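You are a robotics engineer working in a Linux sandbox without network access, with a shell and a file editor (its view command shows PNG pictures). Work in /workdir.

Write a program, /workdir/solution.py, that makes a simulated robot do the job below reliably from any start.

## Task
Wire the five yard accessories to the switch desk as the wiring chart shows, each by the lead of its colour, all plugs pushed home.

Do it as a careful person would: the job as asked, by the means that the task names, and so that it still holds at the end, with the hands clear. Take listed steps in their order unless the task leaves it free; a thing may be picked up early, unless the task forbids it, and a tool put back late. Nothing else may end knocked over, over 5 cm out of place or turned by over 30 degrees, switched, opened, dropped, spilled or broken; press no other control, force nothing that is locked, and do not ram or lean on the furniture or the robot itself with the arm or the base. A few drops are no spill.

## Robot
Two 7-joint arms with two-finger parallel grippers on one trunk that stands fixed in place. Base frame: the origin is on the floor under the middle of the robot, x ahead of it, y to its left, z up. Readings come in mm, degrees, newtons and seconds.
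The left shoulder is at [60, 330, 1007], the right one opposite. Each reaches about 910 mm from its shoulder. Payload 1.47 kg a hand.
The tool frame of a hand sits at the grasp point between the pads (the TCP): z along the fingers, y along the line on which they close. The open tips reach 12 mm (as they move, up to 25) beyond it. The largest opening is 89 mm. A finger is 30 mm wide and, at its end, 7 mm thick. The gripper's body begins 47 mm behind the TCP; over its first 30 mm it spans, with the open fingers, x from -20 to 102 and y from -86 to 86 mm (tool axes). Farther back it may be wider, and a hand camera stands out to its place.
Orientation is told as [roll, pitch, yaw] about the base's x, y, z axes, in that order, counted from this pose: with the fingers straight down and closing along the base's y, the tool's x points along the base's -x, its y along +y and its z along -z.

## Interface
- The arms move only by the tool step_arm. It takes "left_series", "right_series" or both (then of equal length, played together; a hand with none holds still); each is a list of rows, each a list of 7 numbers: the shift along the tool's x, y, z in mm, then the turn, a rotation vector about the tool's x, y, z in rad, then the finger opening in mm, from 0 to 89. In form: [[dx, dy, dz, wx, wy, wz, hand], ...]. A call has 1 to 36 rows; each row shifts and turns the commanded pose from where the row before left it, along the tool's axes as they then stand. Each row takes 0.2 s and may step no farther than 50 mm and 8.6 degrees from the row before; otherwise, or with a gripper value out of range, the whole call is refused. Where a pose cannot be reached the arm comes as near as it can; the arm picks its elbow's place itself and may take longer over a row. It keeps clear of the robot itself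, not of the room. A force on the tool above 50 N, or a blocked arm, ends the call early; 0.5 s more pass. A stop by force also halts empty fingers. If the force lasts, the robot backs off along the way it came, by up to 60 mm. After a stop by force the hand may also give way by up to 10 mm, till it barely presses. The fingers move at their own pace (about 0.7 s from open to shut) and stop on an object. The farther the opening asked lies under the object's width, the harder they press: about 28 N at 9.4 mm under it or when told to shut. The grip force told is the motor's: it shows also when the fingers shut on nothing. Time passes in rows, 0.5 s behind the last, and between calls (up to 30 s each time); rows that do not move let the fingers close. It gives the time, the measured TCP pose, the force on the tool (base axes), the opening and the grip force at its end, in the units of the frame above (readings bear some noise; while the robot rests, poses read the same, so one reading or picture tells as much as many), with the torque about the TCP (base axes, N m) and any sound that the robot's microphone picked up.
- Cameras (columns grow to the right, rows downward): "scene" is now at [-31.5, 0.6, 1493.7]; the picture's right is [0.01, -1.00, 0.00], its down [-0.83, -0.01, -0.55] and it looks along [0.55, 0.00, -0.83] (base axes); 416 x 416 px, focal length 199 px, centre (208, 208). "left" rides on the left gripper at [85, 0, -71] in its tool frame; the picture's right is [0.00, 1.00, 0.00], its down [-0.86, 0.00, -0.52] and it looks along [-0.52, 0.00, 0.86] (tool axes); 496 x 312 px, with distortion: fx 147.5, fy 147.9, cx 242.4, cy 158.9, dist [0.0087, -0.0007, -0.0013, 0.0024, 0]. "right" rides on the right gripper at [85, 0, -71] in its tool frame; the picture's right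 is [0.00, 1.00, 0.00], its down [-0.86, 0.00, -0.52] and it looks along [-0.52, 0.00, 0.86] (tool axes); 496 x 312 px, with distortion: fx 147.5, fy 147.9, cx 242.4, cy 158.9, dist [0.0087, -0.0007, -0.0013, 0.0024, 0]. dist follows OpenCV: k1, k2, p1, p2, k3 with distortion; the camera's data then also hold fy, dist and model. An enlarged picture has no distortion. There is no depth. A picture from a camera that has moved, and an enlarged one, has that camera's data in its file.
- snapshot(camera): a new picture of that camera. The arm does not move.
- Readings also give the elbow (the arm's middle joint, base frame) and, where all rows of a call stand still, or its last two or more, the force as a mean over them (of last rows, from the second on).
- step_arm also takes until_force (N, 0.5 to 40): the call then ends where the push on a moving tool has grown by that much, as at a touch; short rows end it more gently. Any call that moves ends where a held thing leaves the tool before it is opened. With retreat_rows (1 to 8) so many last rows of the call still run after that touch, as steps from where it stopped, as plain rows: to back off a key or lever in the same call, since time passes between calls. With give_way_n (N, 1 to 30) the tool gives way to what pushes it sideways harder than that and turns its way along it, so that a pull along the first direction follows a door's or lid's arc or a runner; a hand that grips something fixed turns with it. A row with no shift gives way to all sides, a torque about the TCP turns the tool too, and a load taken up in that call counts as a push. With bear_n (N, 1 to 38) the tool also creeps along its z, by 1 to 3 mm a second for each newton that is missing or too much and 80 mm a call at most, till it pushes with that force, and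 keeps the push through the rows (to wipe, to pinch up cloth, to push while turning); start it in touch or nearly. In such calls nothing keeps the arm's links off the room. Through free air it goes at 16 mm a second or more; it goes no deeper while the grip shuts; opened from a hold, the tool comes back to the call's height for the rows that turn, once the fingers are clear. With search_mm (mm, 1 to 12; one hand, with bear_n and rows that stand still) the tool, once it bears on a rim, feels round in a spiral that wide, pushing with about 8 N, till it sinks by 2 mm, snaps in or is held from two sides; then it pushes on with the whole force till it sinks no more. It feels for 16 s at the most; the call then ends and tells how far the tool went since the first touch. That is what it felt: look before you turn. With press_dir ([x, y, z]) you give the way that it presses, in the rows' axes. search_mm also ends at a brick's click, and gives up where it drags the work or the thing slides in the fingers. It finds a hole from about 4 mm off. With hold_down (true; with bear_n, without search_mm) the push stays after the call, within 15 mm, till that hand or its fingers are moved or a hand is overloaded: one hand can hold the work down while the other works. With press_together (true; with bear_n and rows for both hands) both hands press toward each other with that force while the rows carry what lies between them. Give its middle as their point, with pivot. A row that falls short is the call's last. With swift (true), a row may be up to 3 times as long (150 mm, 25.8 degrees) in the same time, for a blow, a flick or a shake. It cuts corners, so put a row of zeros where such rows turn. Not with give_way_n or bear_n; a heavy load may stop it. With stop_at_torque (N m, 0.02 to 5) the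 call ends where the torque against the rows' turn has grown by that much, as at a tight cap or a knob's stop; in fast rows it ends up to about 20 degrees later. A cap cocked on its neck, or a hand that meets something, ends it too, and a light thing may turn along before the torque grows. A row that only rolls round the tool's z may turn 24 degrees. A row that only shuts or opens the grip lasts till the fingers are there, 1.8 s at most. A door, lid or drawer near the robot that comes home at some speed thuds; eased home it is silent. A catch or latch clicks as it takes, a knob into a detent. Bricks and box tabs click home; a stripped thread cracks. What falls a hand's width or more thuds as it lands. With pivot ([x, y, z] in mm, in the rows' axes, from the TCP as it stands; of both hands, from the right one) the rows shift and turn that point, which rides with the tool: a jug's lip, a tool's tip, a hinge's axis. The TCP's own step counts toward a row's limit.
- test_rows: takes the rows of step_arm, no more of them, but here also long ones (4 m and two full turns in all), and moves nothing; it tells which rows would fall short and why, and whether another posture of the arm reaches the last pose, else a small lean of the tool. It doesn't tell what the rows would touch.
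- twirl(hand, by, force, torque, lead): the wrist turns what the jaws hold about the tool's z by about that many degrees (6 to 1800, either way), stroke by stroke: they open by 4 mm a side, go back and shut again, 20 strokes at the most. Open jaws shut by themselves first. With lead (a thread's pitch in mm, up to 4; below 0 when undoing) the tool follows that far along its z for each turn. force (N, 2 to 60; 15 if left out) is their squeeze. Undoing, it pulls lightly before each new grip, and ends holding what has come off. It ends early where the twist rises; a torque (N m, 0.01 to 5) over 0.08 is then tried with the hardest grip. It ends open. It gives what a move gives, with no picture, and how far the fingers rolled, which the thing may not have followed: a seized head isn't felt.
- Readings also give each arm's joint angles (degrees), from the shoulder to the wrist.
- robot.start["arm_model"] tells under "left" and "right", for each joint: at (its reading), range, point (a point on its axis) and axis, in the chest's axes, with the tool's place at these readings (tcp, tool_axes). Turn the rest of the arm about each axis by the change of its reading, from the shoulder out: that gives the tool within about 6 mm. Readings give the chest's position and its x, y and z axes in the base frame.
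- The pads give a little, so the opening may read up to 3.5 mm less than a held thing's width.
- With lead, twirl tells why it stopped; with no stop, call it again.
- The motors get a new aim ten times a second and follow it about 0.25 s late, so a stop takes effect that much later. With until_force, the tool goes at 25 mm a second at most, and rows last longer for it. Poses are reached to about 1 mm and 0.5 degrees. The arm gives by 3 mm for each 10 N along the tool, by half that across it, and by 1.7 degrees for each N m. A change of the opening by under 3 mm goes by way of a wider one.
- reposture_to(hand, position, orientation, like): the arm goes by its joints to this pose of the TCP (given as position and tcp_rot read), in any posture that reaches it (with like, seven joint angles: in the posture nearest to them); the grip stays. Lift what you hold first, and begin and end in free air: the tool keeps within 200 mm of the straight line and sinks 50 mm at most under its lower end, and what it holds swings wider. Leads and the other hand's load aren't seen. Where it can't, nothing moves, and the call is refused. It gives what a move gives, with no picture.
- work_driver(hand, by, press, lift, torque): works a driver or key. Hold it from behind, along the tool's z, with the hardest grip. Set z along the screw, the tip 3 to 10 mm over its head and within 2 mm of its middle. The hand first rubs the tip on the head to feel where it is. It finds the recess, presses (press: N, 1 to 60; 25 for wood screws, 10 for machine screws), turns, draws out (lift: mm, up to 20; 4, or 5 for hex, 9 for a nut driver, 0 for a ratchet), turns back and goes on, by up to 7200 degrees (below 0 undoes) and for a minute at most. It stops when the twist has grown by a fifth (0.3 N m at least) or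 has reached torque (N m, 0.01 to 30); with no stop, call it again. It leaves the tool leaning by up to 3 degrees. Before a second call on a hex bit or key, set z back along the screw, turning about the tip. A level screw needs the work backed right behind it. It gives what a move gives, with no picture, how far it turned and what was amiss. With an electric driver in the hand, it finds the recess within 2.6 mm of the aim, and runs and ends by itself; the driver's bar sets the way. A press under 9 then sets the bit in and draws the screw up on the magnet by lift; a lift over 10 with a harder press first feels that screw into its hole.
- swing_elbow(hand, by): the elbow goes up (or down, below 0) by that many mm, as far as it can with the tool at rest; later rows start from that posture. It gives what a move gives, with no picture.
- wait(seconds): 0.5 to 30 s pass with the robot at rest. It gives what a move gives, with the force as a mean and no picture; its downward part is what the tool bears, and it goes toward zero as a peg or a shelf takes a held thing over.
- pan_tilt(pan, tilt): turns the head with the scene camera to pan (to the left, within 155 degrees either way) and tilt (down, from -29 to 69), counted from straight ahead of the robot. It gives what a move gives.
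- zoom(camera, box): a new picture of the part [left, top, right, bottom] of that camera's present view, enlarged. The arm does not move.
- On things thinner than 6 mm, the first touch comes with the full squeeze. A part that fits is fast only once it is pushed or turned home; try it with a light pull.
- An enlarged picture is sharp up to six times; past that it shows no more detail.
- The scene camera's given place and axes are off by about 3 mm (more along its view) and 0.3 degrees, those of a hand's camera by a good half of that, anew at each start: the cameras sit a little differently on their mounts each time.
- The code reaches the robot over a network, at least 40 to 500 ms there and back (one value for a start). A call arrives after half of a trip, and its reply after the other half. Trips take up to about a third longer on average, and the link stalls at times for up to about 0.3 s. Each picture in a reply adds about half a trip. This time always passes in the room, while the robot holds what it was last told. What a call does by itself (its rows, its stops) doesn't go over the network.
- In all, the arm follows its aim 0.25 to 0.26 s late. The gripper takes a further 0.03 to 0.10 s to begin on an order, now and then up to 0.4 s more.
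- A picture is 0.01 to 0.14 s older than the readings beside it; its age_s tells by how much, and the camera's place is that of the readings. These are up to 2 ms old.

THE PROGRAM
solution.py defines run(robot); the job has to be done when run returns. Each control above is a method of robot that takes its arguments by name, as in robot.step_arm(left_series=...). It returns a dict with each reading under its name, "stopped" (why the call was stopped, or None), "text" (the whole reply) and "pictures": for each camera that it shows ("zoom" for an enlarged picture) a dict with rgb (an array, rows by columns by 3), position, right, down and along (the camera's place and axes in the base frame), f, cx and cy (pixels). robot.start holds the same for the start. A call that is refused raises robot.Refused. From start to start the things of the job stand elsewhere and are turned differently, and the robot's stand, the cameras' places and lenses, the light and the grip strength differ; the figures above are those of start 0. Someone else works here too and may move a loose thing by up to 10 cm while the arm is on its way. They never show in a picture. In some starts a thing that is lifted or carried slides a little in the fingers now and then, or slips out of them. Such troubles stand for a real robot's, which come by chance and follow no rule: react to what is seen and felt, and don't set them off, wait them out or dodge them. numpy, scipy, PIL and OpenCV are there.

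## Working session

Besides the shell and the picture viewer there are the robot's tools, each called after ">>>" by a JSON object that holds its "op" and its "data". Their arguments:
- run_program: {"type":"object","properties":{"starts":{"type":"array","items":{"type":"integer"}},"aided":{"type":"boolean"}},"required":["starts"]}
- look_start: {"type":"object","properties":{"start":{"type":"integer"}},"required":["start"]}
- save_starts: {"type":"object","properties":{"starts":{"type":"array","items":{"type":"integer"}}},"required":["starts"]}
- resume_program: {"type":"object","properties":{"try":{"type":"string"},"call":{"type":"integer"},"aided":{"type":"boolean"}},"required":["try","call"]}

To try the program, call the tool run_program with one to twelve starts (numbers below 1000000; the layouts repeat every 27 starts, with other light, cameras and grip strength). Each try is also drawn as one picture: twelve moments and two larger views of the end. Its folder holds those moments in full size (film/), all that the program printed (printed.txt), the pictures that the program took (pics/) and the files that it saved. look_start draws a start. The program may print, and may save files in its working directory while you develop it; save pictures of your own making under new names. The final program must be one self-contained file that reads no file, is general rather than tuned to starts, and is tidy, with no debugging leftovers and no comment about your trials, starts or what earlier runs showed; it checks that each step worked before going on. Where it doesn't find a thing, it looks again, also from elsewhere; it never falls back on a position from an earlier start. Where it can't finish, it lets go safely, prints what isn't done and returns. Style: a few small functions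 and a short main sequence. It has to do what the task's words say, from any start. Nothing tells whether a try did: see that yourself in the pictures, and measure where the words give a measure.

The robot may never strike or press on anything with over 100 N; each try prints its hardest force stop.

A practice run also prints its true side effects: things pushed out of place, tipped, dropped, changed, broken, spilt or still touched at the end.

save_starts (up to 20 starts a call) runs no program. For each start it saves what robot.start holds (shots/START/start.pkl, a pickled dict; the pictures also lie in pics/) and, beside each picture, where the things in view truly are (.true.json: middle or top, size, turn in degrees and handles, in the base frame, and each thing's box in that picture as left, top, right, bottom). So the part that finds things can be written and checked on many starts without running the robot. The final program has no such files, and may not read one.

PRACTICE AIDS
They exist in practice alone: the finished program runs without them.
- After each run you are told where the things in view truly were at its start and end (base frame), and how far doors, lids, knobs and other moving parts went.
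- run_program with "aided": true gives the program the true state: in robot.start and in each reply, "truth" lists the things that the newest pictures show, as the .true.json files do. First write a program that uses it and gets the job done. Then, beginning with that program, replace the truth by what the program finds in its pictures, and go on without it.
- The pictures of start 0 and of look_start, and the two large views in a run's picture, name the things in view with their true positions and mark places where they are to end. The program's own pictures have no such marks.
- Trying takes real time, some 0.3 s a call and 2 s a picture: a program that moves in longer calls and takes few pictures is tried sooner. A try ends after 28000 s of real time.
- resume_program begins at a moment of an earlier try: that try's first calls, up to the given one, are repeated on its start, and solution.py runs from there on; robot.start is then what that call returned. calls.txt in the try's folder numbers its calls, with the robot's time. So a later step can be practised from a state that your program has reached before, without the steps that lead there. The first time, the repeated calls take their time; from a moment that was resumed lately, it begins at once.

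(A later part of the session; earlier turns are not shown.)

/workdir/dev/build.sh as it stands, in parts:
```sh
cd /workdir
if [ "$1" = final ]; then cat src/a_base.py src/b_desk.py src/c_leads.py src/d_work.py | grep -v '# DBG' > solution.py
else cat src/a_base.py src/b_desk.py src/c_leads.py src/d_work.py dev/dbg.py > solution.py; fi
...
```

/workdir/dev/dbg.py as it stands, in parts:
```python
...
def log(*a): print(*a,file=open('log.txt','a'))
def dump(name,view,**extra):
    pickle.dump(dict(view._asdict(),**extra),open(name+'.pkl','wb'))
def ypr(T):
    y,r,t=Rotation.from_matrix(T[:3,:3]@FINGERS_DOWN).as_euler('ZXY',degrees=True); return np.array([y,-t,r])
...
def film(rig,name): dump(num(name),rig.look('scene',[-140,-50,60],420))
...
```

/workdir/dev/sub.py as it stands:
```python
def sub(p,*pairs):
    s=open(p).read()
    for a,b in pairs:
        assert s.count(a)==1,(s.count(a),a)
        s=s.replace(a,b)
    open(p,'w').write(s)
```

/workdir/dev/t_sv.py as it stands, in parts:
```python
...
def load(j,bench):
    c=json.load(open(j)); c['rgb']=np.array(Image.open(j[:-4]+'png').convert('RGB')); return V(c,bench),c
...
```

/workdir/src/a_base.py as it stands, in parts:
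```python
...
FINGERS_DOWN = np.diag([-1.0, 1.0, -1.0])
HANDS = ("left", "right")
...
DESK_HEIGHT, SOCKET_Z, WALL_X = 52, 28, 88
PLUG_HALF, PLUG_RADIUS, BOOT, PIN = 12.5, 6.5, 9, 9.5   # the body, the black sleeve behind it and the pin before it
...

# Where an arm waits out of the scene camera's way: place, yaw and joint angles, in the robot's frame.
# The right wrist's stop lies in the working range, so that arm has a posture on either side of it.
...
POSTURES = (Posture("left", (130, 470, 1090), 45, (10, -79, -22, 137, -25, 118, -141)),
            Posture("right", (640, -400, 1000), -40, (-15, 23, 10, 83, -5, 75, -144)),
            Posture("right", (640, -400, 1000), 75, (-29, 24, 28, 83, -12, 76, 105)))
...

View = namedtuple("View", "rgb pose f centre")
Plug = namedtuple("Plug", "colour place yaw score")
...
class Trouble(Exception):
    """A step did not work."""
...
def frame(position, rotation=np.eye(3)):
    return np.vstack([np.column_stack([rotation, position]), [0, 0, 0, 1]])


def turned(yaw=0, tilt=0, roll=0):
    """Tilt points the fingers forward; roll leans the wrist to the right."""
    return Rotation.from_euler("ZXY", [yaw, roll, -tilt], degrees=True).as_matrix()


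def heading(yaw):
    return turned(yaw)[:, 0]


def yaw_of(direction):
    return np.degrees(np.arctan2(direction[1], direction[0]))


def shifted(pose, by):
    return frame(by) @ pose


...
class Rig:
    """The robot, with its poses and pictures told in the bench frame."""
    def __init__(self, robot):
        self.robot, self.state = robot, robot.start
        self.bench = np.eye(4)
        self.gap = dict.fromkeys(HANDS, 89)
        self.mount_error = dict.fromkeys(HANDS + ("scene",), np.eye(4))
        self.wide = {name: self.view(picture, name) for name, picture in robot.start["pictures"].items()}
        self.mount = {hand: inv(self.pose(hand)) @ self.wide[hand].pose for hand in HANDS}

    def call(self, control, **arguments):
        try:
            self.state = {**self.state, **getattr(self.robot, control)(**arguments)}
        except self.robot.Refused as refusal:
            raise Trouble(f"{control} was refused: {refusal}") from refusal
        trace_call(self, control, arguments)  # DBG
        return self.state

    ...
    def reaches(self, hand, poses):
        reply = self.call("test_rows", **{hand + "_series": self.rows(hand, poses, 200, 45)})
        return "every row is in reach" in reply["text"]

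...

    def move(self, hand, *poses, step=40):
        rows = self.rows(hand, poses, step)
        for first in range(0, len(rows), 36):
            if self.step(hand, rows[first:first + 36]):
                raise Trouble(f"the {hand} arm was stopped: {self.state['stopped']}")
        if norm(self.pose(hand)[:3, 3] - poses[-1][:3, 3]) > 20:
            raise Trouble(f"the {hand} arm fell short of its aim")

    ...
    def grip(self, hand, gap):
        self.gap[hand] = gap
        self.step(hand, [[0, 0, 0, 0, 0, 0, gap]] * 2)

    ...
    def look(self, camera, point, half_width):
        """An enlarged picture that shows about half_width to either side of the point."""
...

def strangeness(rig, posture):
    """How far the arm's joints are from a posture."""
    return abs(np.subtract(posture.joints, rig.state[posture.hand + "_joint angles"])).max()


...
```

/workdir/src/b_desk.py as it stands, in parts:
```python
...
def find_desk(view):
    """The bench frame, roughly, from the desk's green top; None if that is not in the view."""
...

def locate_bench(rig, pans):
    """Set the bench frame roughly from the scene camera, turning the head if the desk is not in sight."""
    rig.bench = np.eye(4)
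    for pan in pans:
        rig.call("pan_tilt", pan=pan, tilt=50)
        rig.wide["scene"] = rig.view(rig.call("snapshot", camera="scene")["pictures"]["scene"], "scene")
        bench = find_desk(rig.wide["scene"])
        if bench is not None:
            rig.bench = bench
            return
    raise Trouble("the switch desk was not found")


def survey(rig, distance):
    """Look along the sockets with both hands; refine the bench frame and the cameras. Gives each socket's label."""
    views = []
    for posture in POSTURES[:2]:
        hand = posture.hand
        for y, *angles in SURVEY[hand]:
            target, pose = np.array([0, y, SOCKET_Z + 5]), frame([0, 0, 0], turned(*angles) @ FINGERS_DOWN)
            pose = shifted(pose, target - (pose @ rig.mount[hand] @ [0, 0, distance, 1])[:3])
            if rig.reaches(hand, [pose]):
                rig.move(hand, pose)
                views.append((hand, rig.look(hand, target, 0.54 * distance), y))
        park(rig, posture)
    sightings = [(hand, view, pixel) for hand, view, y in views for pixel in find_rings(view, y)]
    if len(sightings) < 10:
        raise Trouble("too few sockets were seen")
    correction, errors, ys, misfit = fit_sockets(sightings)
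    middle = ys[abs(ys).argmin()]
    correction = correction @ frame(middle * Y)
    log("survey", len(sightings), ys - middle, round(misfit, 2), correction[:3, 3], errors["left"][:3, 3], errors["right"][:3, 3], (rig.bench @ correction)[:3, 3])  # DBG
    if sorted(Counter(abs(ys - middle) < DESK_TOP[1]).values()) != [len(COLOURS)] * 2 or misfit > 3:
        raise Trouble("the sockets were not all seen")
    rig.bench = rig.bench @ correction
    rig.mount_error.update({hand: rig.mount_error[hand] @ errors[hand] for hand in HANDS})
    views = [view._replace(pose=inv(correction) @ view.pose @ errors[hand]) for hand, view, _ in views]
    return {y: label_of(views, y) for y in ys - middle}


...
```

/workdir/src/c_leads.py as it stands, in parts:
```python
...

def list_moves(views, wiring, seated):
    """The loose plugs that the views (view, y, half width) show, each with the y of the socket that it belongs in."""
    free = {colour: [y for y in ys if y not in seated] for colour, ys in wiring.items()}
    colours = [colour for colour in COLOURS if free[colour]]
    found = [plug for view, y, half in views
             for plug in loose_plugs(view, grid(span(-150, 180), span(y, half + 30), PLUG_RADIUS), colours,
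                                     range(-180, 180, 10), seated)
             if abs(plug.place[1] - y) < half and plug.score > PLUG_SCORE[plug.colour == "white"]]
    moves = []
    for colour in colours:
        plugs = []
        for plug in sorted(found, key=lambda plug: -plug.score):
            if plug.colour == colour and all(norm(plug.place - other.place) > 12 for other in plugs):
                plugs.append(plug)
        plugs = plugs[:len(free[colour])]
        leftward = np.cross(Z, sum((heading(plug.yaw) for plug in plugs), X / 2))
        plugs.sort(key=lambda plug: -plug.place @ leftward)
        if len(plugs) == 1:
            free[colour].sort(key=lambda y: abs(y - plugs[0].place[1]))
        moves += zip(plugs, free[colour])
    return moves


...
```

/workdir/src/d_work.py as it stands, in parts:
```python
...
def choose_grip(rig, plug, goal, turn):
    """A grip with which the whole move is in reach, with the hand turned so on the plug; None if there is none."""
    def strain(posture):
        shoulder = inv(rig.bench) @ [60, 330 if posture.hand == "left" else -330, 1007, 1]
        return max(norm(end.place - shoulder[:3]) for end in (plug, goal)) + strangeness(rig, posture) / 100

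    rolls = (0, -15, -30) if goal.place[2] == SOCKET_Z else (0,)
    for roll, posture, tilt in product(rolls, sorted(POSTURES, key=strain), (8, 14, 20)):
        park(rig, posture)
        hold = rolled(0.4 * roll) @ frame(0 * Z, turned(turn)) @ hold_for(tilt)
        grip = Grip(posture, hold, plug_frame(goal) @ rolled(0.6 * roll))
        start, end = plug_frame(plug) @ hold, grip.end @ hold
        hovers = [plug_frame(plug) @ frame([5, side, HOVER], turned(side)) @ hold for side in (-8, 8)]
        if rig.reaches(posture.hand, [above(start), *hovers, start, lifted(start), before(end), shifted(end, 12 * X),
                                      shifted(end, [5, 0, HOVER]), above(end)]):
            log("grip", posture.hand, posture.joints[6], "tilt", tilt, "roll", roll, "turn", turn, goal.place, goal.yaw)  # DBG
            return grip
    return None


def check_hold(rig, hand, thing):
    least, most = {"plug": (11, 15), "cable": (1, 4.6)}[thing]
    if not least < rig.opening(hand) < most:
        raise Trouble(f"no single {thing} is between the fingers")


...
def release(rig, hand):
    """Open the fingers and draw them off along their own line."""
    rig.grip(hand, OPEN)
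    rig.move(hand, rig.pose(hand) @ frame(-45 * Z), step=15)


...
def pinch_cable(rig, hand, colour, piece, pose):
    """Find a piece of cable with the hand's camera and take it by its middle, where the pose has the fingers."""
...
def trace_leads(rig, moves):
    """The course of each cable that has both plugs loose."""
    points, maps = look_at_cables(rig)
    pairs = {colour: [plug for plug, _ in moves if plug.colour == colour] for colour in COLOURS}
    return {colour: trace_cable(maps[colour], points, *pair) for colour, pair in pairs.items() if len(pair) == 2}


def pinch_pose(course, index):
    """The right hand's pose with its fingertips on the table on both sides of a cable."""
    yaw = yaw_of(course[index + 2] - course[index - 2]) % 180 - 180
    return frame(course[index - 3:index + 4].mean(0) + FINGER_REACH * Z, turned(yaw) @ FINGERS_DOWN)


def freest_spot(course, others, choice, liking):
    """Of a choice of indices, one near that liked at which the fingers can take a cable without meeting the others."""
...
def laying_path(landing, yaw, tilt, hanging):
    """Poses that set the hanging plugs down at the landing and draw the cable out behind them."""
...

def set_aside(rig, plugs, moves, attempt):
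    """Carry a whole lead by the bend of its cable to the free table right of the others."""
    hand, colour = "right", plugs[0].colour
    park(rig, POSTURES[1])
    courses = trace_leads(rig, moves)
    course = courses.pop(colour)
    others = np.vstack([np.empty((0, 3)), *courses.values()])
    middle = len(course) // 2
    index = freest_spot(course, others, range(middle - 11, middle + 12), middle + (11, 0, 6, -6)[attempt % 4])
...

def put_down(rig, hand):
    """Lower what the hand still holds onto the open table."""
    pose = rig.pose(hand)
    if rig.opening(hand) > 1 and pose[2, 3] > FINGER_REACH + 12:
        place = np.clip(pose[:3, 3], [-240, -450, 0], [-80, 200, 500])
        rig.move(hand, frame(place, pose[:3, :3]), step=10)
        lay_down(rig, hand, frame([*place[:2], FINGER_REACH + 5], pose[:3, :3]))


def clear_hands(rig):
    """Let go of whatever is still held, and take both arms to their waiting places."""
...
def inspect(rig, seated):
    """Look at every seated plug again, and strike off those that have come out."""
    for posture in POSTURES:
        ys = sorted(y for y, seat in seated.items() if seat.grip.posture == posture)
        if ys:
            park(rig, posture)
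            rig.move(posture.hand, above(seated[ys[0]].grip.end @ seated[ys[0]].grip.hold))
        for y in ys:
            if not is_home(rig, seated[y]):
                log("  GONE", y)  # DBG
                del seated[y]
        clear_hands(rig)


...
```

View /workdir/runs/029_start14/film.png

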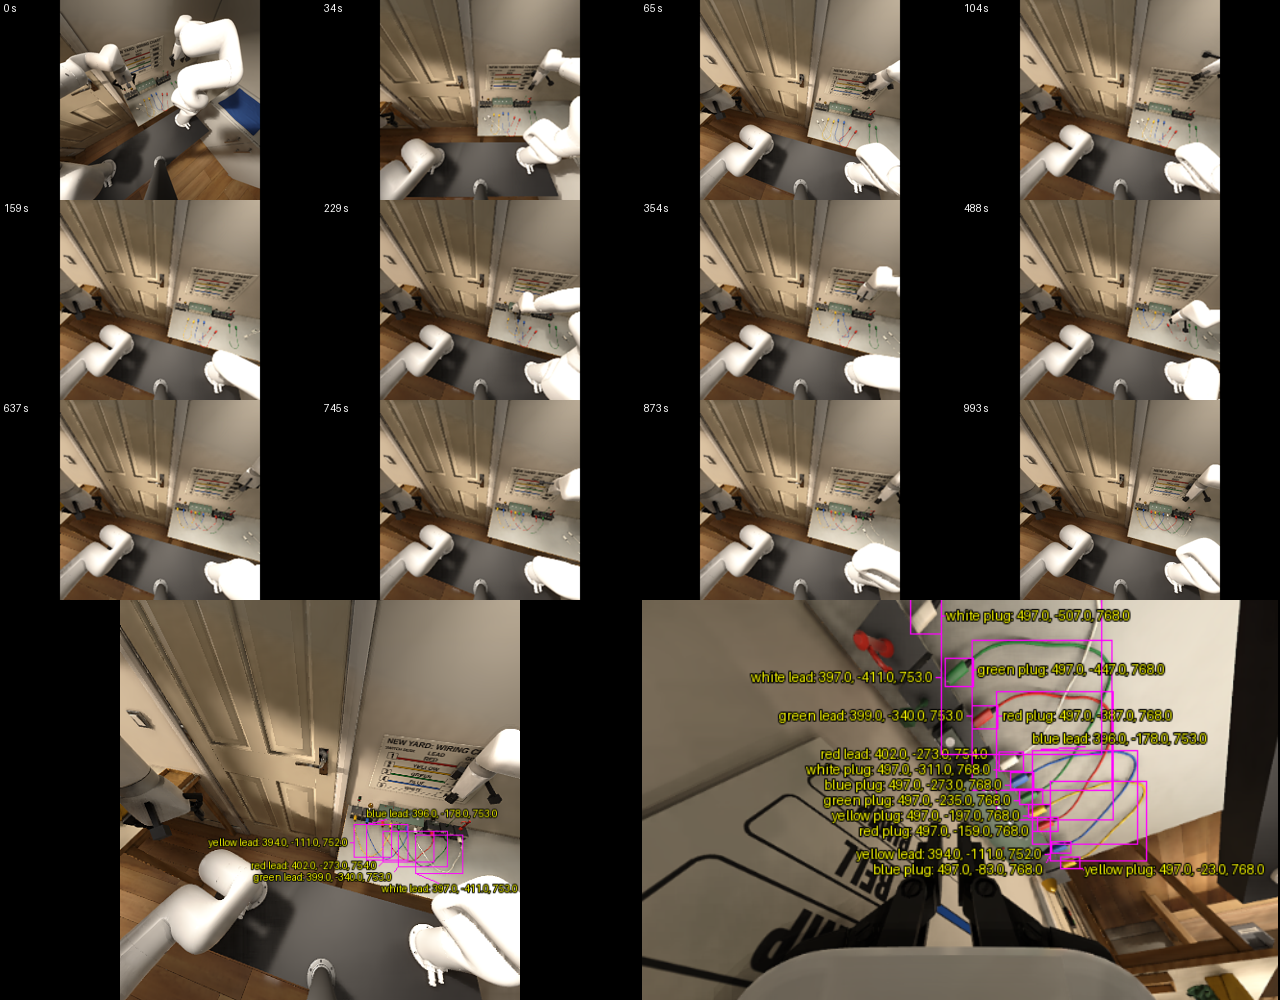

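View /workdir/runs/029_start16/film.png

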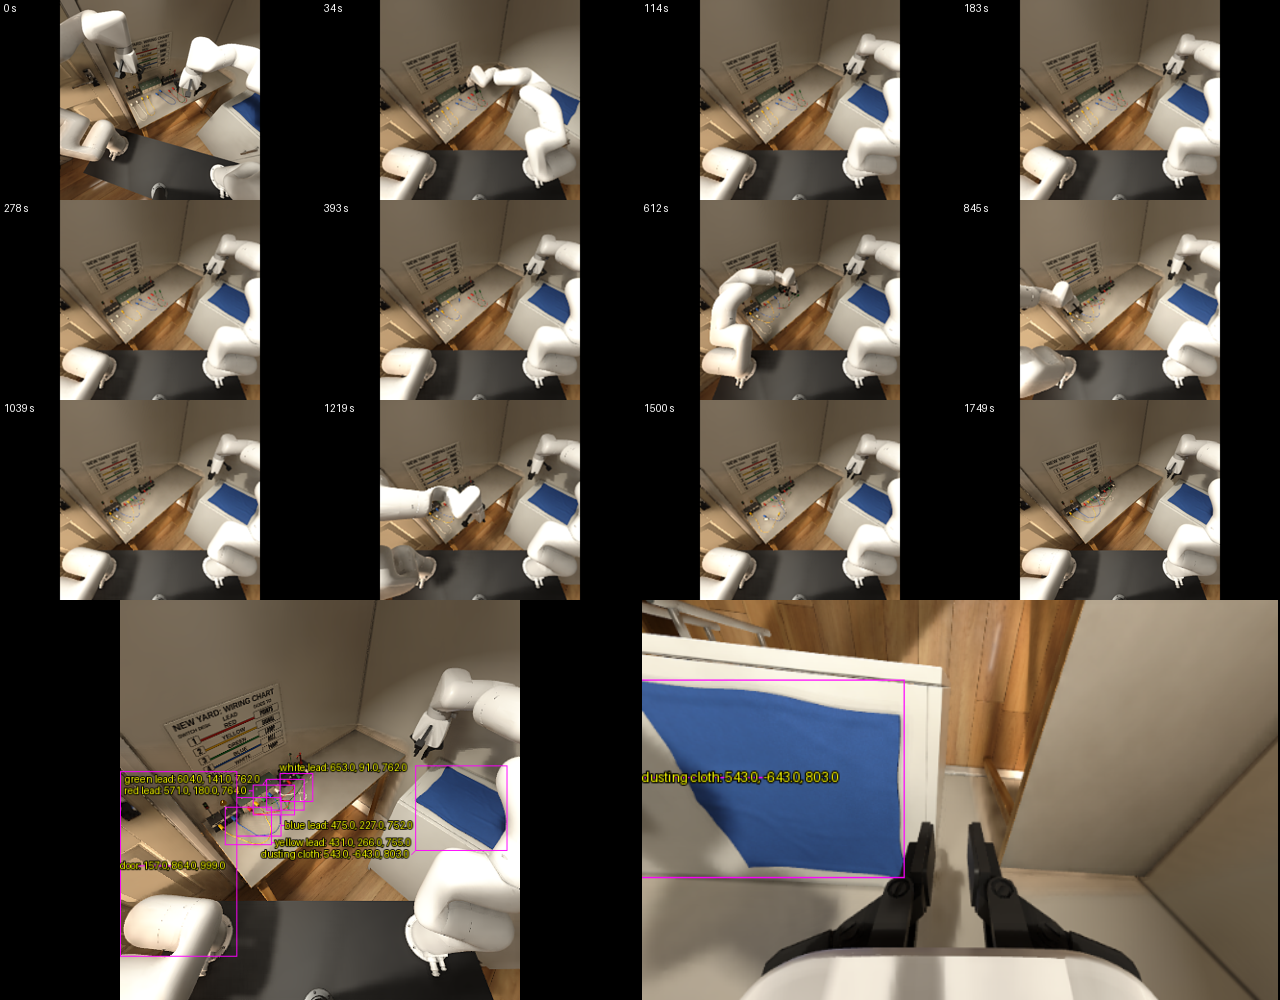

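```bash
cd /workdir && python3 - <<'P'
exec(open('dev/sub.py').read())
p='src/a_base.py'; s=open(p).read()
a=s.index("# Where an arm waits out of"); b=s.index("View = namedtuple")
s=s[:a]+'''SHOULDERS = {"left": np.array([60, 330, 1007]), "right": np.array([60, -330, 1007])}

# The views from which the sockets are surveyed: the hand best used, y, yaw, tilt and roll.
SURVEY = (("left", 180, 0, 30, 0), ("left", 50, -25, 30, 25), ("left", 0, 25, 30, -30),
          ("right", -215, -15, 30, 0), ("right", -170, -45, 30, 0), ("right", -150, -30, 22, -25))

Posture = namedtuple("Posture", "hand place yaw joints")    # how an arm waits, in the robot's frame
'''+s[b:]
a=s.index("def strangeness(rig, posture):")
s=s[:a]+'''def folded(hand):
    """The posture with the hand beside its shoulder, clear of the room wherever the robot stands."""
    side = np.sign(SHOULDERS[hand][1])
    return Posture(hand, np.array([130, 470 * side, 1090]), 45 * side, (10, -79, -22, 137, -25, 118, -141))


def working_postures(bench):
    """The right arm waits pointing at the table's right front; its wrist's stop takes a posture on either side."""
    way = yaw_of((bench @ [-300, -480, 0, 1])[:3] - SHOULDERS["right"])
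    place = SHOULDERS["right"] + 500 * heading(way)
    return [folded("left"), *(Posture("right", place, way + twist, (way, 10, 0, 101, 0, 69, wrist))
                              for twist, wrist in ((-35, -145), (80, 100)))]


def strangeness(rig, posture):
    """How far the arm's joints are from a posture."""
    return abs(np.subtract(posture.joints, rig.state[posture.hand + "_joint angles"])).max()


def nearest_posture(rig, hand):
    return min((each for each in rig.postures if each.hand == hand), key=lambda each: strangeness(rig, each))


def park(rig, posture):
    """Take an arm to its waiting place, and there into this posture, from which it drifts as it works."""
    now = nearest_posture(rig, posture.hand)
    waiting = inv(rig.bench) @ frame(now.place, turned(now.yaw) @ FINGERS_DOWN)
    if norm(waiting - rig.pose(now.hand)) > 30:
        rig.move(now.hand, waiting, within=np.inf)
    for rise in (0, 10, 20):
        if strangeness(rig, posture) > 12:
            with suppress(Trouble):
                rig.call("reposture_to", hand=posture.hand, position=(posture.place + rise * Z).tolist(),
                         orientation=[0, 0, float(posture.yaw)], like=list(map(float, posture.joints)))
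                return


def view_from(rig, hand, pose, point, half_width):
    """Look at a point with this hand, or else the other, at a pose. Gives the hand and the view, or nothing."""
    for posture in sorted(rig.postures, key=lambda each: each.hand != hand):
        park(rig, posture)
        if rig.reaches(posture.hand, [pose]):
            rig.move(posture.hand, pose)
            view = rig.look(posture.hand, point, half_width)
            park(rig, posture)
            return [(posture.hand, view)]
    return []
'''
open(p,'w').write(s)
sub(p,
('''        self.gap = dict.fromkeys(HANDS, 89)
''','''        self.postures = [folded(hand) for hand in HANDS]
        self.gap = dict.fromkeys(HANDS, 89)
'''),
('''    def move(self, hand, *poses, step=40):''','''    def move(self, hand, *poses, step=40, within=20):'''),
('''poses[-1][:3, 3]) > 20:''','''poses[-1][:3, 3]) > within:'''))

p='src/b_desk.py'; s=open(p).read()
a=s.index("def locate_bench"); b=s.index("    sightings = [(hand, view, pixel) for hand, view, y in views")
s=s[:a]+'''def locate_bench(rig, pans):
    """Set the bench frame roughly from the scene camera, and turn the head toward the work."""
    def turn_head(pan):
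        rig.call("pan_tilt", pan=float(pan), tilt=50)
        rig.wide["scene"] = rig.view(rig.call("snapshot", camera="scene")["pictures"]["scene"], "scene")
        return rig.wide["scene"]

    rig.bench = np.eye(4)
    for pan in pans:
        bench = find_desk(turn_head(pan))
        if bench is not None:
            turn_head(yaw_of(bench @ [-100, -100, 0, 1]))
            rig.bench, rig.postures = bench, working_postures(bench)
            return
    raise Trouble("the switch desk was not found")


def survey(rig, distance):
    """Look along the sockets with both hands; refine the bench frame and the cameras. Gives each socket's label."""
    views = []
    for hand, y, *angles in SURVEY:
        target, pose = np.array([0, y, SOCKET_Z + 5]), frame([0, 0, 0], turned(*angles) @ FINGERS_DOWN)
        pose = shifted(pose, target - (pose @ rig.mount[hand] @ [0, 0, distance, 1])[:3])
        views += [(*seen, y) for seen in view_from(rig, hand, pose, target, 0.54 * distance)]
    log("views", [(h, y) for h, _, y in views])  # DBG
'''+s[b:]
open(p,'w').write(s)

p='src/c_leads.py'; s=open(p).read()
a=s.index("    views = []\n    for posture, ys in zip(POSTURES"); b=s.index("def list_moves")
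s=s[:a]+'''    views = []
    for hand, y, yaw in (("left", 170, 0), ("left", 10, 0), ("right", -150, -45), ("right", -330, -45)):
        pose = frame([-150, y, 210], turned(yaw) @ FINGERS_DOWN)
        views += [(view, y, 120) for _, view in view_from(rig, hand, pose, [-140, y, 0], 300)]
    return views


'''+s[b:]
open(p,'w').write(s)

p='src/d_work.py'; s=open(p).read()
a=s.index("def set_aside"); b=s.index("def put_down")
s=s[:a]+'''def choose_laying(rig, way_up, hanging, clear_y):
    """A laying path to the right of clear_y that the right arm reaches, as it will the plugs laid there."""
    landings = ((-125, 45), (-160, 55), (-110, 20), (-200, 70), (-235, 85))
    for margin, tilt, (x, yaw) in product((60, 35, 10), (15, 30), landings):
        landing = np.array([x, clear_y - margin, 0])
        way_down = laying_path(landing, yaw, tilt, hanging)
        regrasp = frame(landing + 100 * Z, turned(-45, 8) @ FINGERS_DOWN)
        if rig.reaches("right", [*way_up, *way_down, regrasp]):
            log("laying", x, clear_y - margin, yaw, tilt)  # DBG
            return way_down
    raise Trouble("there is no place for the lead within reach")


def set_aside(rig, plugs, moves, attempt):
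    """Carry a whole lead by the bend of its cable to the free table right of the others."""
    hand, colour = "right", plugs[0].colour
    park(rig, rig.postures[1])
    courses = trace_leads(rig, moves)
    course = courses.pop(colour)
    others = np.vstack([np.empty((0, 3)), *courses.values()])
    middle = len(course) // 2
    index = freest_spot(course, others, range(middle - 11, middle + 12), middle + (11, 0, 6, -6)[attempt % 4])
    hanging = 5 * max(index, len(course) - 1 - index) + PLUG_HALF
    grasp, toward = pinch_pose(course, index), np.mean([plug.place for plug in plugs], 0) * [1, 1, 0] - course[index]
    way_in = frame([-170, -100, 200], turned(-70) @ FINGERS_DOWN)
    way_up = [shifted(grasp, 0.1 * toward + 100 * Z), shifted(grasp, 0.4 * toward + (hanging + 30) * Z)]
    log("aside", index - len(course) // 2, course[index], ypr(grasp))  # DBG
    way_down = choose_laying(rig, [way_in, grasp, *way_up], hanging, others[others[:, 0] > -190, 1].min(initial=-270))
    rig.move(hand, way_in)
    pinch_cable(rig, hand, colour, course[index - 9:index + 10], grasp)
    rig.move(hand, *way_up, step=15)
    rig.move(hand, way_down[0], step=15)
    rig.call("wait", seconds=1)
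    check_hold(rig, hand, "cable")
    film(rig, "hang")  # DBG
    rig.move(hand, *way_down[1:], step=10)
    release(rig, hand)


'''+s[b:]
open(p,'w').write(s)
sub(p,
('''        shoulder = inv(rig.bench) @ [60, 330 if posture.hand == "left" else -330, 1007, 1]
''','''        shoulder = inv(rig.bench) @ [*SHOULDERS[posture.hand], 1]
'''),
('sorted(POSTURES, key=strain)','sorted(rig.postures, key=strain)'),
('    for posture in POSTURES:\n','    for posture in rig.postures:\n'),
('seat.grip.posture == posture','seat.grip.posture is posture'))
P
grep -n POSTURES src/*.py dev/dbg.py; bash dev/build.sh; python3 - <<'P'
import re,glob
for d in sorted(glob.glob('/workdir/runs/029_*')):
    import json
    for h in ('left','right'):
        print(d[-7:],h,json.load(open(d+f'/pics/000_{h}.json'))['position'],json.load(open(d+f'/pics/000_{h}.json'))['along'])
P
cat >> solution.py <<'P'
def run(robot):
    rig=Rig(robot); s=rig.state
    log(s['left_position'],s['left_tcp_rot'],s['left_joint angles'],s['right_position'],s['right_tcp_rot'],s['right_joint angles'])
    clear_hands(rig); locate_bench(rig,(0,35,-35)); log(rig.bench[:3,3],yaw_of(rig.bench[:3,0]),rig.postures)
    for k in (1,2,1): park(rig,rig.postures[k])
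    dump('wide',rig.view(rig.call('snapshot',camera='scene')['pictures']['scene'],'scene'))
P
```

```text
1089 solution.py
start14 left [374.3, -59.7, 1056.9] [0.5176, 0.0002, -0.8557]
start14 right [326.4, -490.9, 1116.2] [0.5172, 0.0001, -0.8558]
start15 left [337.0, 189.3, 1152.3] [0.5163, 0.0002, -0.8564]
start15 right [336.3, -190.7, 1107.0] [0.5164, -0.0001, -0.8563]
start16 left [276.9, 288.3, 1177.2] [0.5168, 0.0004, -0.8561]
start16 right [305.8, -26.6, 1116.4] [0.5168, -0.0004, -0.8561]
```

>>> {"op": "run_program", "data": {"starts": [14,16,6], "aided": true}}

```text
start 14: the program ran to its end; ended at 39 s after 12 calls; force stops 0; side effects: none; picture: runs/030_start14/film.png
truly, at the start (base frame, mm): red lead middle [276.0, -294.0, 743.0]; red plug middle [381.0, -332.0, 746.0], turned 62.0 degrees; red plug middle [357.0, -376.0, 746.0], turned 56.0 degrees; yellow lead middle [305.0, -139.0, 743.0]; yellow plug middle [419.0, -138.0, 746.0], turned 78.0 degrees; yellow plug middle [407.0, -189.0, 746.0], turned 77.0 degrees; green lead middle [339.0, -511.0, 743.0]; green plug middle [452.0, -505.0, 746.0], turned 80.0 degrees; green plug middle [443.0, -556.0, 746.0], turned 80.0 degrees; blue lead middle [317.0, -240.0, 744.0]; blue plug middle [431.0, -231.0, 746.0], turned 83.0 degrees; blue plug middle [423.0, -283.0, 746.0], turned 79.0 degrees; white lead middle [292.0, -128.0, 745.0]; white plug middle [370.0, -44.0, 746.0], turned 126.0 degrees; white plug middle [397.0, -86.0, 747.0], turned 124.0 degrees; door lever middle [622.0, 211.0, 1021.0], turned to -0.0 degrees (shut 0.0, open 40.0)
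truly, at the end (base frame, mm): red lead middle [276.0, -294.0, 743.0]; red plug middle [381.0, -332.0, 746.0], turned 62.0 degrees; red plug middle [357.0, -376.0, 746.0], turned 56.0 degrees; yellow lead middle [305.0, -139.0, 743.0]; yellow plug middle [419.0, -138.0, 746.0], turned 78.0 degrees; yellow plug middle [407.0, -189.0, 746.0], turned 77.0 degrees; green lead middle [339.0, -511.0, 743.0]; green plug middle [452.0, -505.0, 746.0], turned 80.0 degrees; green plug middle [443.0, -556.0, 746.0], turned 80.0 degrees; blue lead middle [317.0, -240.0, 744.0]; blue plug middle [431.0, -231.0, 746.0], turned 83.0 degrees; blue plug middle [423.0, -283.0, 746.0], turned 79.0 degrees; white lead middle [292.0, -128.0, 745.0]; white plug middle [370.0, -44.0, 746.0], turned 126.0 degrees; white plug middle [397.0, -86.0, 747.0], turned 124.0 degrees
truly, parts that move: door lever turns from 0 (shut) to 40 (open) degrees: -0 at the start, -0 to -0 on the way, -0 at the end

start 16: the program ran to its end; ended at 31 s after 12 calls; force stops 0; side effects: none; picture: runs/030_start16/film.png
truly, at the start (base frame, mm): red lead middle [584.0, -1.0, 745.0]; red plug middle [627.0, 103.0, 746.0], turned 138.0 degrees; red plug middle [671.0, 74.0, 747.0], turned 142.0 degrees; yellow lead middle [405.0, 229.0, 743.0]; yellow plug middle [473.0, 320.0, 746.0], turned 130.0 degrees; yellow plug middle [506.0, 280.0, 746.0], turned 130.0 degrees; green lead middle [606.0, -9.0, 743.0]; green plug middle [705.0, 47.0, 746.0], turned 106.0 degrees; green plug middle [720.0, -3.0, 746.0], turned 106.0 degrees; blue lead middle [537.0, 97.0, 743.0]; blue plug middle [560.0, 209.0, 746.0], turned 155.0 degrees; blue plug middle [607.0, 187.0,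 746.0], turned 155.0 degrees; white lead middle [336.0, 283.0, 743.0]; white plug middle [387.0, 385.0, 746.0], turned 140.0 degrees; white plug middle [427.0, 351.0, 746.0], turned 140.0 degrees; door lever middle [361.0, 660.0, 1021.0], turned to -0.0 degrees (shut 0.0, open 40.0)
truly, at the end (base frame, mm): red lead middle [584.0, -1.0, 745.0]; red plug middle [627.0, 103.0, 746.0], turned 138.0 degrees; red plug middle [671.0, 74.0, 747.0], turned 142.0 degrees; yellow lead middle [405.0, 229.0, 743.0]; yellow plug middle [473.0, 320.0, 746.0], turned 130.0 degrees; yellow plug middle [506.0, 280.0, 746.0], turned 130.0 degrees; green lead middle [606.0, -9.0, 743.0]; green plug middle [705.0, 47.0, 746.0], turned 106.0 degrees; green plug middle [720.0, -3.0, 746.0], turned 106.0 degrees; blue lead middle [537.0, 97.0, 743.0]; blue plug middle [560.0, 209.0, 746.0], turned 155.0 degrees; blue plug middle [607.0, 187.0, 746.0], turned 155.0 degrees; white lead middle [336.0, 283.0, 743.0]; white plug middle [387.0, 385.0, 746.0], turned 140.0 degrees; white plug middle [427.0, 351.0, 746.0], turned 140.0 degrees; door lever middle [361.0, 660.0, 1021.0], turned to -0.0 degrees (shut 0.0, open 40.0)
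truly, parts that move: door lever turns from 0 (shut) to 40 (open) degrees: -0 at the start, -0 to -0 on the way, -0 at the end

start 6: the program ran to its end; ended at 29 s after 13 calls; force stops 0; side effects: none; picture: runs/030_start6/film.png
truly, at the start (base frame, mm): red lead middle [519.0, -98.0, 743.0]; red plug middle [594.0, -13.0, 746.0], turned 126.0 degrees; red plug middle [625.0, -55.0, 746.0], turned 126.0 degrees; yellow lead middle [415.0, 94.0, 743.0]; yellow plug middle [490.0, 180.0, 746.0], turned 126.0 degrees; yellow plug middle [520.0, 138.0, 746.0], turned 126.0 degrees; green lead middle [616.0, -120.0, 743.0]; green plug middle [709.0, -54.0, 746.0], turned 112.0 degrees; green plug middle [729.0, -102.0, 746.0], turned 112.0 degrees; blue lead middle [430.0, -7.0, 743.0]; blue plug middle [511.0, 72.0, 746.0], turned 121.0 degrees; blue plug middle [538.0, 28.0, 746.0], turned 121.0 degrees; white lead middle [270.0, 88.0, 742.0]; white plug middle [355.0, 164.0, 746.0], turned 118.0 degrees; white plug middle [380.0, 118.0, 746.0], turned 118.0 degrees; door lever middle [361.0, 519.0, 1021.0], turned to -0.0 degrees (shut 0.0, open 40.0)
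truly, at the end (base frame, mm): red lead middle [519.0, -98.0, 743.0]; red plug middle [594.0, -13.0, 746.0], turned 126.0 degrees; red plug middle [625.0, -55.0, 746.0], turned 126.0 degrees; yellow lead middle [415.0, 94.0, 743.0]; yellow plug middle [490.0, 180.0, 746.0], turned 126.0 degrees; yellow plug middle [520.0, 138.0, 746.0], turned 126.0 degrees; green lead middle [616.0, -120.0, 743.0]; green plug middle [709.0, -54.0, 746.0], turned 112.0 degrees; green plug middle [729.0, -102.0, 746.0], turned 112.0 degrees; blue lead middle [430.0, -7.0, 743.0]; blue plug middle [511.0, 72.0, 746.0], turned 121.0 degrees; blue plug middle [538.0, 28.0, 746.0], turned 121.0 degrees; white lead middle [270.0, 88.0, 742.0]; white plug middle [355.0, 164.0, 746.0], turned 118.0 degrees; white plug middle [380.0, 118.0, 746.0], turned 118.0 degrees; door lever middle [361.0, 519.0, 1021.0], turned to -0.0 degrees (shut 0.0, open 40.0)
truly, parts that move: door lever turns from 0 (shut) to 40 (open) degrees: -0 at the start, -0 to -0 on the way, -0 at the end
```

```bash
cd /workdir; ls; ls runs | tail -8; cat dev/build.sh; wc -l src/*.py dev/dbg.py; for d in runs/030_*; do echo == $d; ls $d; cat $d/log.txt; cat $d/moves.txt; done
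```

```text
dev
pics
runs
shots
solution.py
src
start0
028_start54
028_start65
029_start14
029_start15
029_start16
030_start14
030_start16
030_start6
cd /workdir
if [ "$1" = final ]; then cat src/a_base.py src/b_desk.py src/c_leads.py src/d_work.py | grep -v '# DBG' > solution.py
else cat src/a_base.py src/b_desk.py src/c_leads.py src/d_work.py dev/dbg.py > solution.py; fi
python3 -m pyflakes solution.py 2>/dev/null | head; python3 -c "import ast;ast.parse(open('solution.py').read())"; wc -l solution.py
  256 src/a_base.py
  171 src/b_desk.py
  213 src/c_leads.py
  398 src/d_work.py
   51 dev/dbg.py
 1089 total
== runs/030_start14
calls.txt
film
film.png
log.txt
moves.txt
pics
printed.txt
solution.py
wide.pkl
[459.0, -60.2, 987.1] [0.0, 0.0, 0.0] [39.1, 16.5, 6.2, 92.8, -1.9, 70.8, -134.4] [411.6, -491.2, 1044.8] [0.0, 0.0, 0.0] [-67.6, -22.9, 35.8, 122.0, 13.5, 77.3, 143.0]
[ 512. -240.  740.] 0.0 [Posture(hand='left', place=array([ 130,  470, 1090]), yaw=np.int64(45), joints=(10, -79, -22, 137, -25, 118, -141)), Posture(hand='right', place=array([ 241.6, -795.9, 1007. ]), yaw=np.float64(-103.70696918188787), joints=(np.float64(-68.70696918188787), 10, 0, 101, 0, 69, -145)), Posture(hand='right', place=array([ 241.6, -795.9, 1007. ]), yaw=np.float64(11.293030818112129), joints=(np.float64(-68.70696918188787), 10, 0, 101, 0, 69, 100))]
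1 4.0 step_arm left [ 130.7  469.8 1088.3] [44.8 -0.1 -0.4] F [-0.5  0.1  0.7] gap 88.8 J [  14.  -80.  -22.  137.  -25.  119. -139.] el [-209.  414. 1105.] None []
2 6.7 step_arm right [ 131.3 -470.2 1087.6] [-45.1   0.1   0. ] F [-1.  -0.5  1. ] gap 88.8 J [-78. -64.   6. 141.   6. 103. 151.] el [  17.  -93. 1184.] None []
3 13.5 reposture_to right [ 130.1 -469.8 1089.9] [-44.9  -0.    0. ] F [0.7 0.9 0. ] gap 88.8 J [  12.  -79.  -22.  137.  -25.  119. -140.] el [-207. -405. 1113.] None []
8 22.6 step_arm right [-271.7 -558.1  264.8] [-103.9   -0.1   -0.3] F [ 0.4 -1.2 -0.6] gap 88.8 J [  40.  -46.  -83.  101.  -46.   87. -113.] el [-575. -264.  474.] None []
9 26.0 reposture_to right [-270.4 -556.3  266.3] [-103.9    0.2   -0.1] F [ 0.3 -0.2 -1.1] gap 88.8 J [ -65.    4.   -4.  105.    0.   70. -145.] el [-425. -158.  554.] None []
10 31.9 reposture_to right [-270.9 -555.8  267.2] [11.3  0.1 -0.1] F [1.3 0.2 0.1] gap 88.8 J [-63.   4.  -6. 105.   1.  70. 100.] el [-421. -161.  556.] None []
11 37.8 reposture_to right [-270.6 -555.7  267.3] [-103.8    0.1    0.1] F [0.1 0.4 0.2] gap 88.8 J [ -65.    4.   -4.  105.    0.   70. -145.] el [-423. -158.  558.] None []
== runs/030_start16
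calls.txt
film
film.png
log.txt
moves.txt
pics
printed.txt
solution.py
wide.pkl
[362.0, 288.5, 1107.5] [0.0, 0.0, 0.0] [84.3, -56.1, -40.7, 120.5, -34.0, 105.1, -131.3] [390.7, -26.5, 1044.8] [0.0, 0.0, 0.0] [37.3, -6.0, 4.9, 110.7, 0.5, 75.2, -137.9]
[608.1 273.7 740. ] 43.5 [Posture(hand='left', place=array([ 130,  470, 1090]), yaw=np.int64(45), joints=(10, -79, -22, 137, -25, 118, -141)), Posture(hand='right', place=array([ 558.6, -293. , 1007. ]), yaw=np.float64(-30.7573843411574), joints=(np.float64(4.242615658842598), 10, 0, 101, 0, 69, -145)), Posture(hand='right', place=array([ 558.6, -293. , 1007. ]), yaw=np.float64(84.2426156588426), joints=(np.float64(4.242615658842598), 10, 0, 101, 0, 69, 100))]
1 3.1 step_arm left [ 130.4  469.7 1091.1] [45.2 -0.1  0. ] F [-0.6  0.7  0.4] gap 88.7 J [  43.  -90.  -20.  134.  -29.  133. -112.] el [-140.  542. 1055.] None []
2 4.8 reposture_to left [ 131.2  469.9 1089.7] [45.  -0.   0.1] F [-0.6  0.  -0.1] gap 88.7 J [  12.  -79.  -22.  137.  -25.  118. -140.] el [-205.  404. 1113.] None []
3 8.4 step_arm right [ 128.  -469.2 1088.2] [-44.7  -0.1   0. ] F [-1.1 -0.6 -0.1] gap 88.9 J [  13.  -80.  -22.  137.  -25.  119. -140.] el [-209. -411. 1106.] None []
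8 16.8 step_arm right [-426.6 -377.8  267.3] [-74.1  -0.1  -0.2] F [0.5 0.6 0.4] gap 88.9 J [  43.    6.  -41.  105.    4.   71. -148.] el [-742.  -95.  553.] None []
9 18.7 reposture_to right [-426.1 -377.3  267.2] [-74.1  -0.   -0.1] F [-0.8 -0.4  0.4] gap 88.9 J [   4.    4.    1.  105.   -0.   71. -145.] el [-757. -108.  556.] None []
10 24.5 reposture_to right [-426.  -376.9  267. ] [40.7  0.2  0.1] F [ 0.1 -0.3 -0.2] gap 88.9 J [ 10.   5.  -6. 105.   1.  71. 100.] el [-754. -106.  557.] None []
11 30.3 reposture_to right [-426.1 -377.   267.3] [-74.1  -0.    0. ] F [-0.  -1.3  0.4] gap 88.9 J [   2.    4.    3.  105.   -0.   70. -145.] el [-754. -108.  555.] None []
== runs/030_start6
calls.txt
film
film.png
log.txt
moves.txt
pics
printed.txt
solution.py
wide.pkl
[444.8, 227.0, 1038.7] [0.0, 0.0, 0.0] [73.4, -25.6, -48.4, 120.6, -19.3, 77.8, -147.8] [436.3, -154.5, 1056.4] [0.0, 0.0, 0.0] [65.6, -15.7, -35.5, 115.2, -9.3, 77.8, -146.9]
[616.9 120.9 740. ] 45.00000000000001 [Posture(hand='left', place=array([ 130,  470, 1090]), yaw=np.int64(45), joints=(10, -79, -22, 137, -25, 118, -141)), Posture(hand='right', place=array([ 554.7, -402.8, 1007. ]), yaw=np.float64(-43.369432541410724), joints=(np.float64(-8.369432541410726), 10, 0, 101, 0, 69, -145)), Posture(hand='right', place=array([ 554.7, -402.8, 1007. ]), yaw=np.float64(71.63056745858927), joints=(np.float64(-8.369432541410726), 10, 0, 101, 0, 69, 100))]
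1 2.8 step_arm left [ 129.4  469.5 1089.7] [44.9  0.2 -0.4] F [0.  0.3 0.2] gap 88.7 J [  27.  -85.  -22.  136.  -28.  126. -127.] el [-187.  481. 1077.] None []
2 3.8 reposture_to left [ 129.9  470.2 1089.6] [44.8 -0.  -0.1] F [-0.3 -0.1  0.4] gap 88.7 J [  12.  -79.  -22.  137.  -25.  119. -140.] el [-211.  407. 1110.] None []
3 6.9 step_arm right [ 130.3 -469.3 1088.9] [-45.   -0.1   0.3] F [0.7 0.5 0. ] gap 89.3 J [  26.  -85.  -22.  136.  -27.  125. -128.] el [-188. -472. 1082.] None []
4 8.0 reposture_to right [ 130.1 -469.4 1090.4] [-44.9  -0.2   0.1] F [-1.  -0.5 -0.5] gap 89.3 J [  12.  -79.  -22.  137.  -25.  119. -140.] el [-207. -409. 1112.] None []
9 15.3 step_arm right [-415.8 -327.2  266.7] [-88.5   0.1  -0.2] F [ 0.   0.8 -0.9] gap 89.3 J [  42.    7.  -53.  105.    6.   71. -149.] el [-648.   30.  555.] None []
10 17.9 reposture_to right [-414.3 -325.7  267. ] [-88.4  -0.   -0.1] F [-0.8 -1.  -0.5] gap 89.3 J [  -8.    4.   -0.  105.    0.   71. -145.] el [-668.   15.  556.] None []
11 23.4 reposture_to right [-414.4 -325.8  267.2] [26.6  0.   0.1] F [ 0.1 -0.8 -0.4] gap 89.3 J [ -0.   4.  -8. 105.   1.  71. 100.] el [-666.   19.  554.] None []
12 28.9 reposture_to right [-414.1 -326.2  267. ] [-88.3   0.1   0. ] F [0.6 0.2 0.3] gap 89.3 J [  -8.    4.   -0.  105.   -0.   70. -145.] el [-671.   16.  558.] None []
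```

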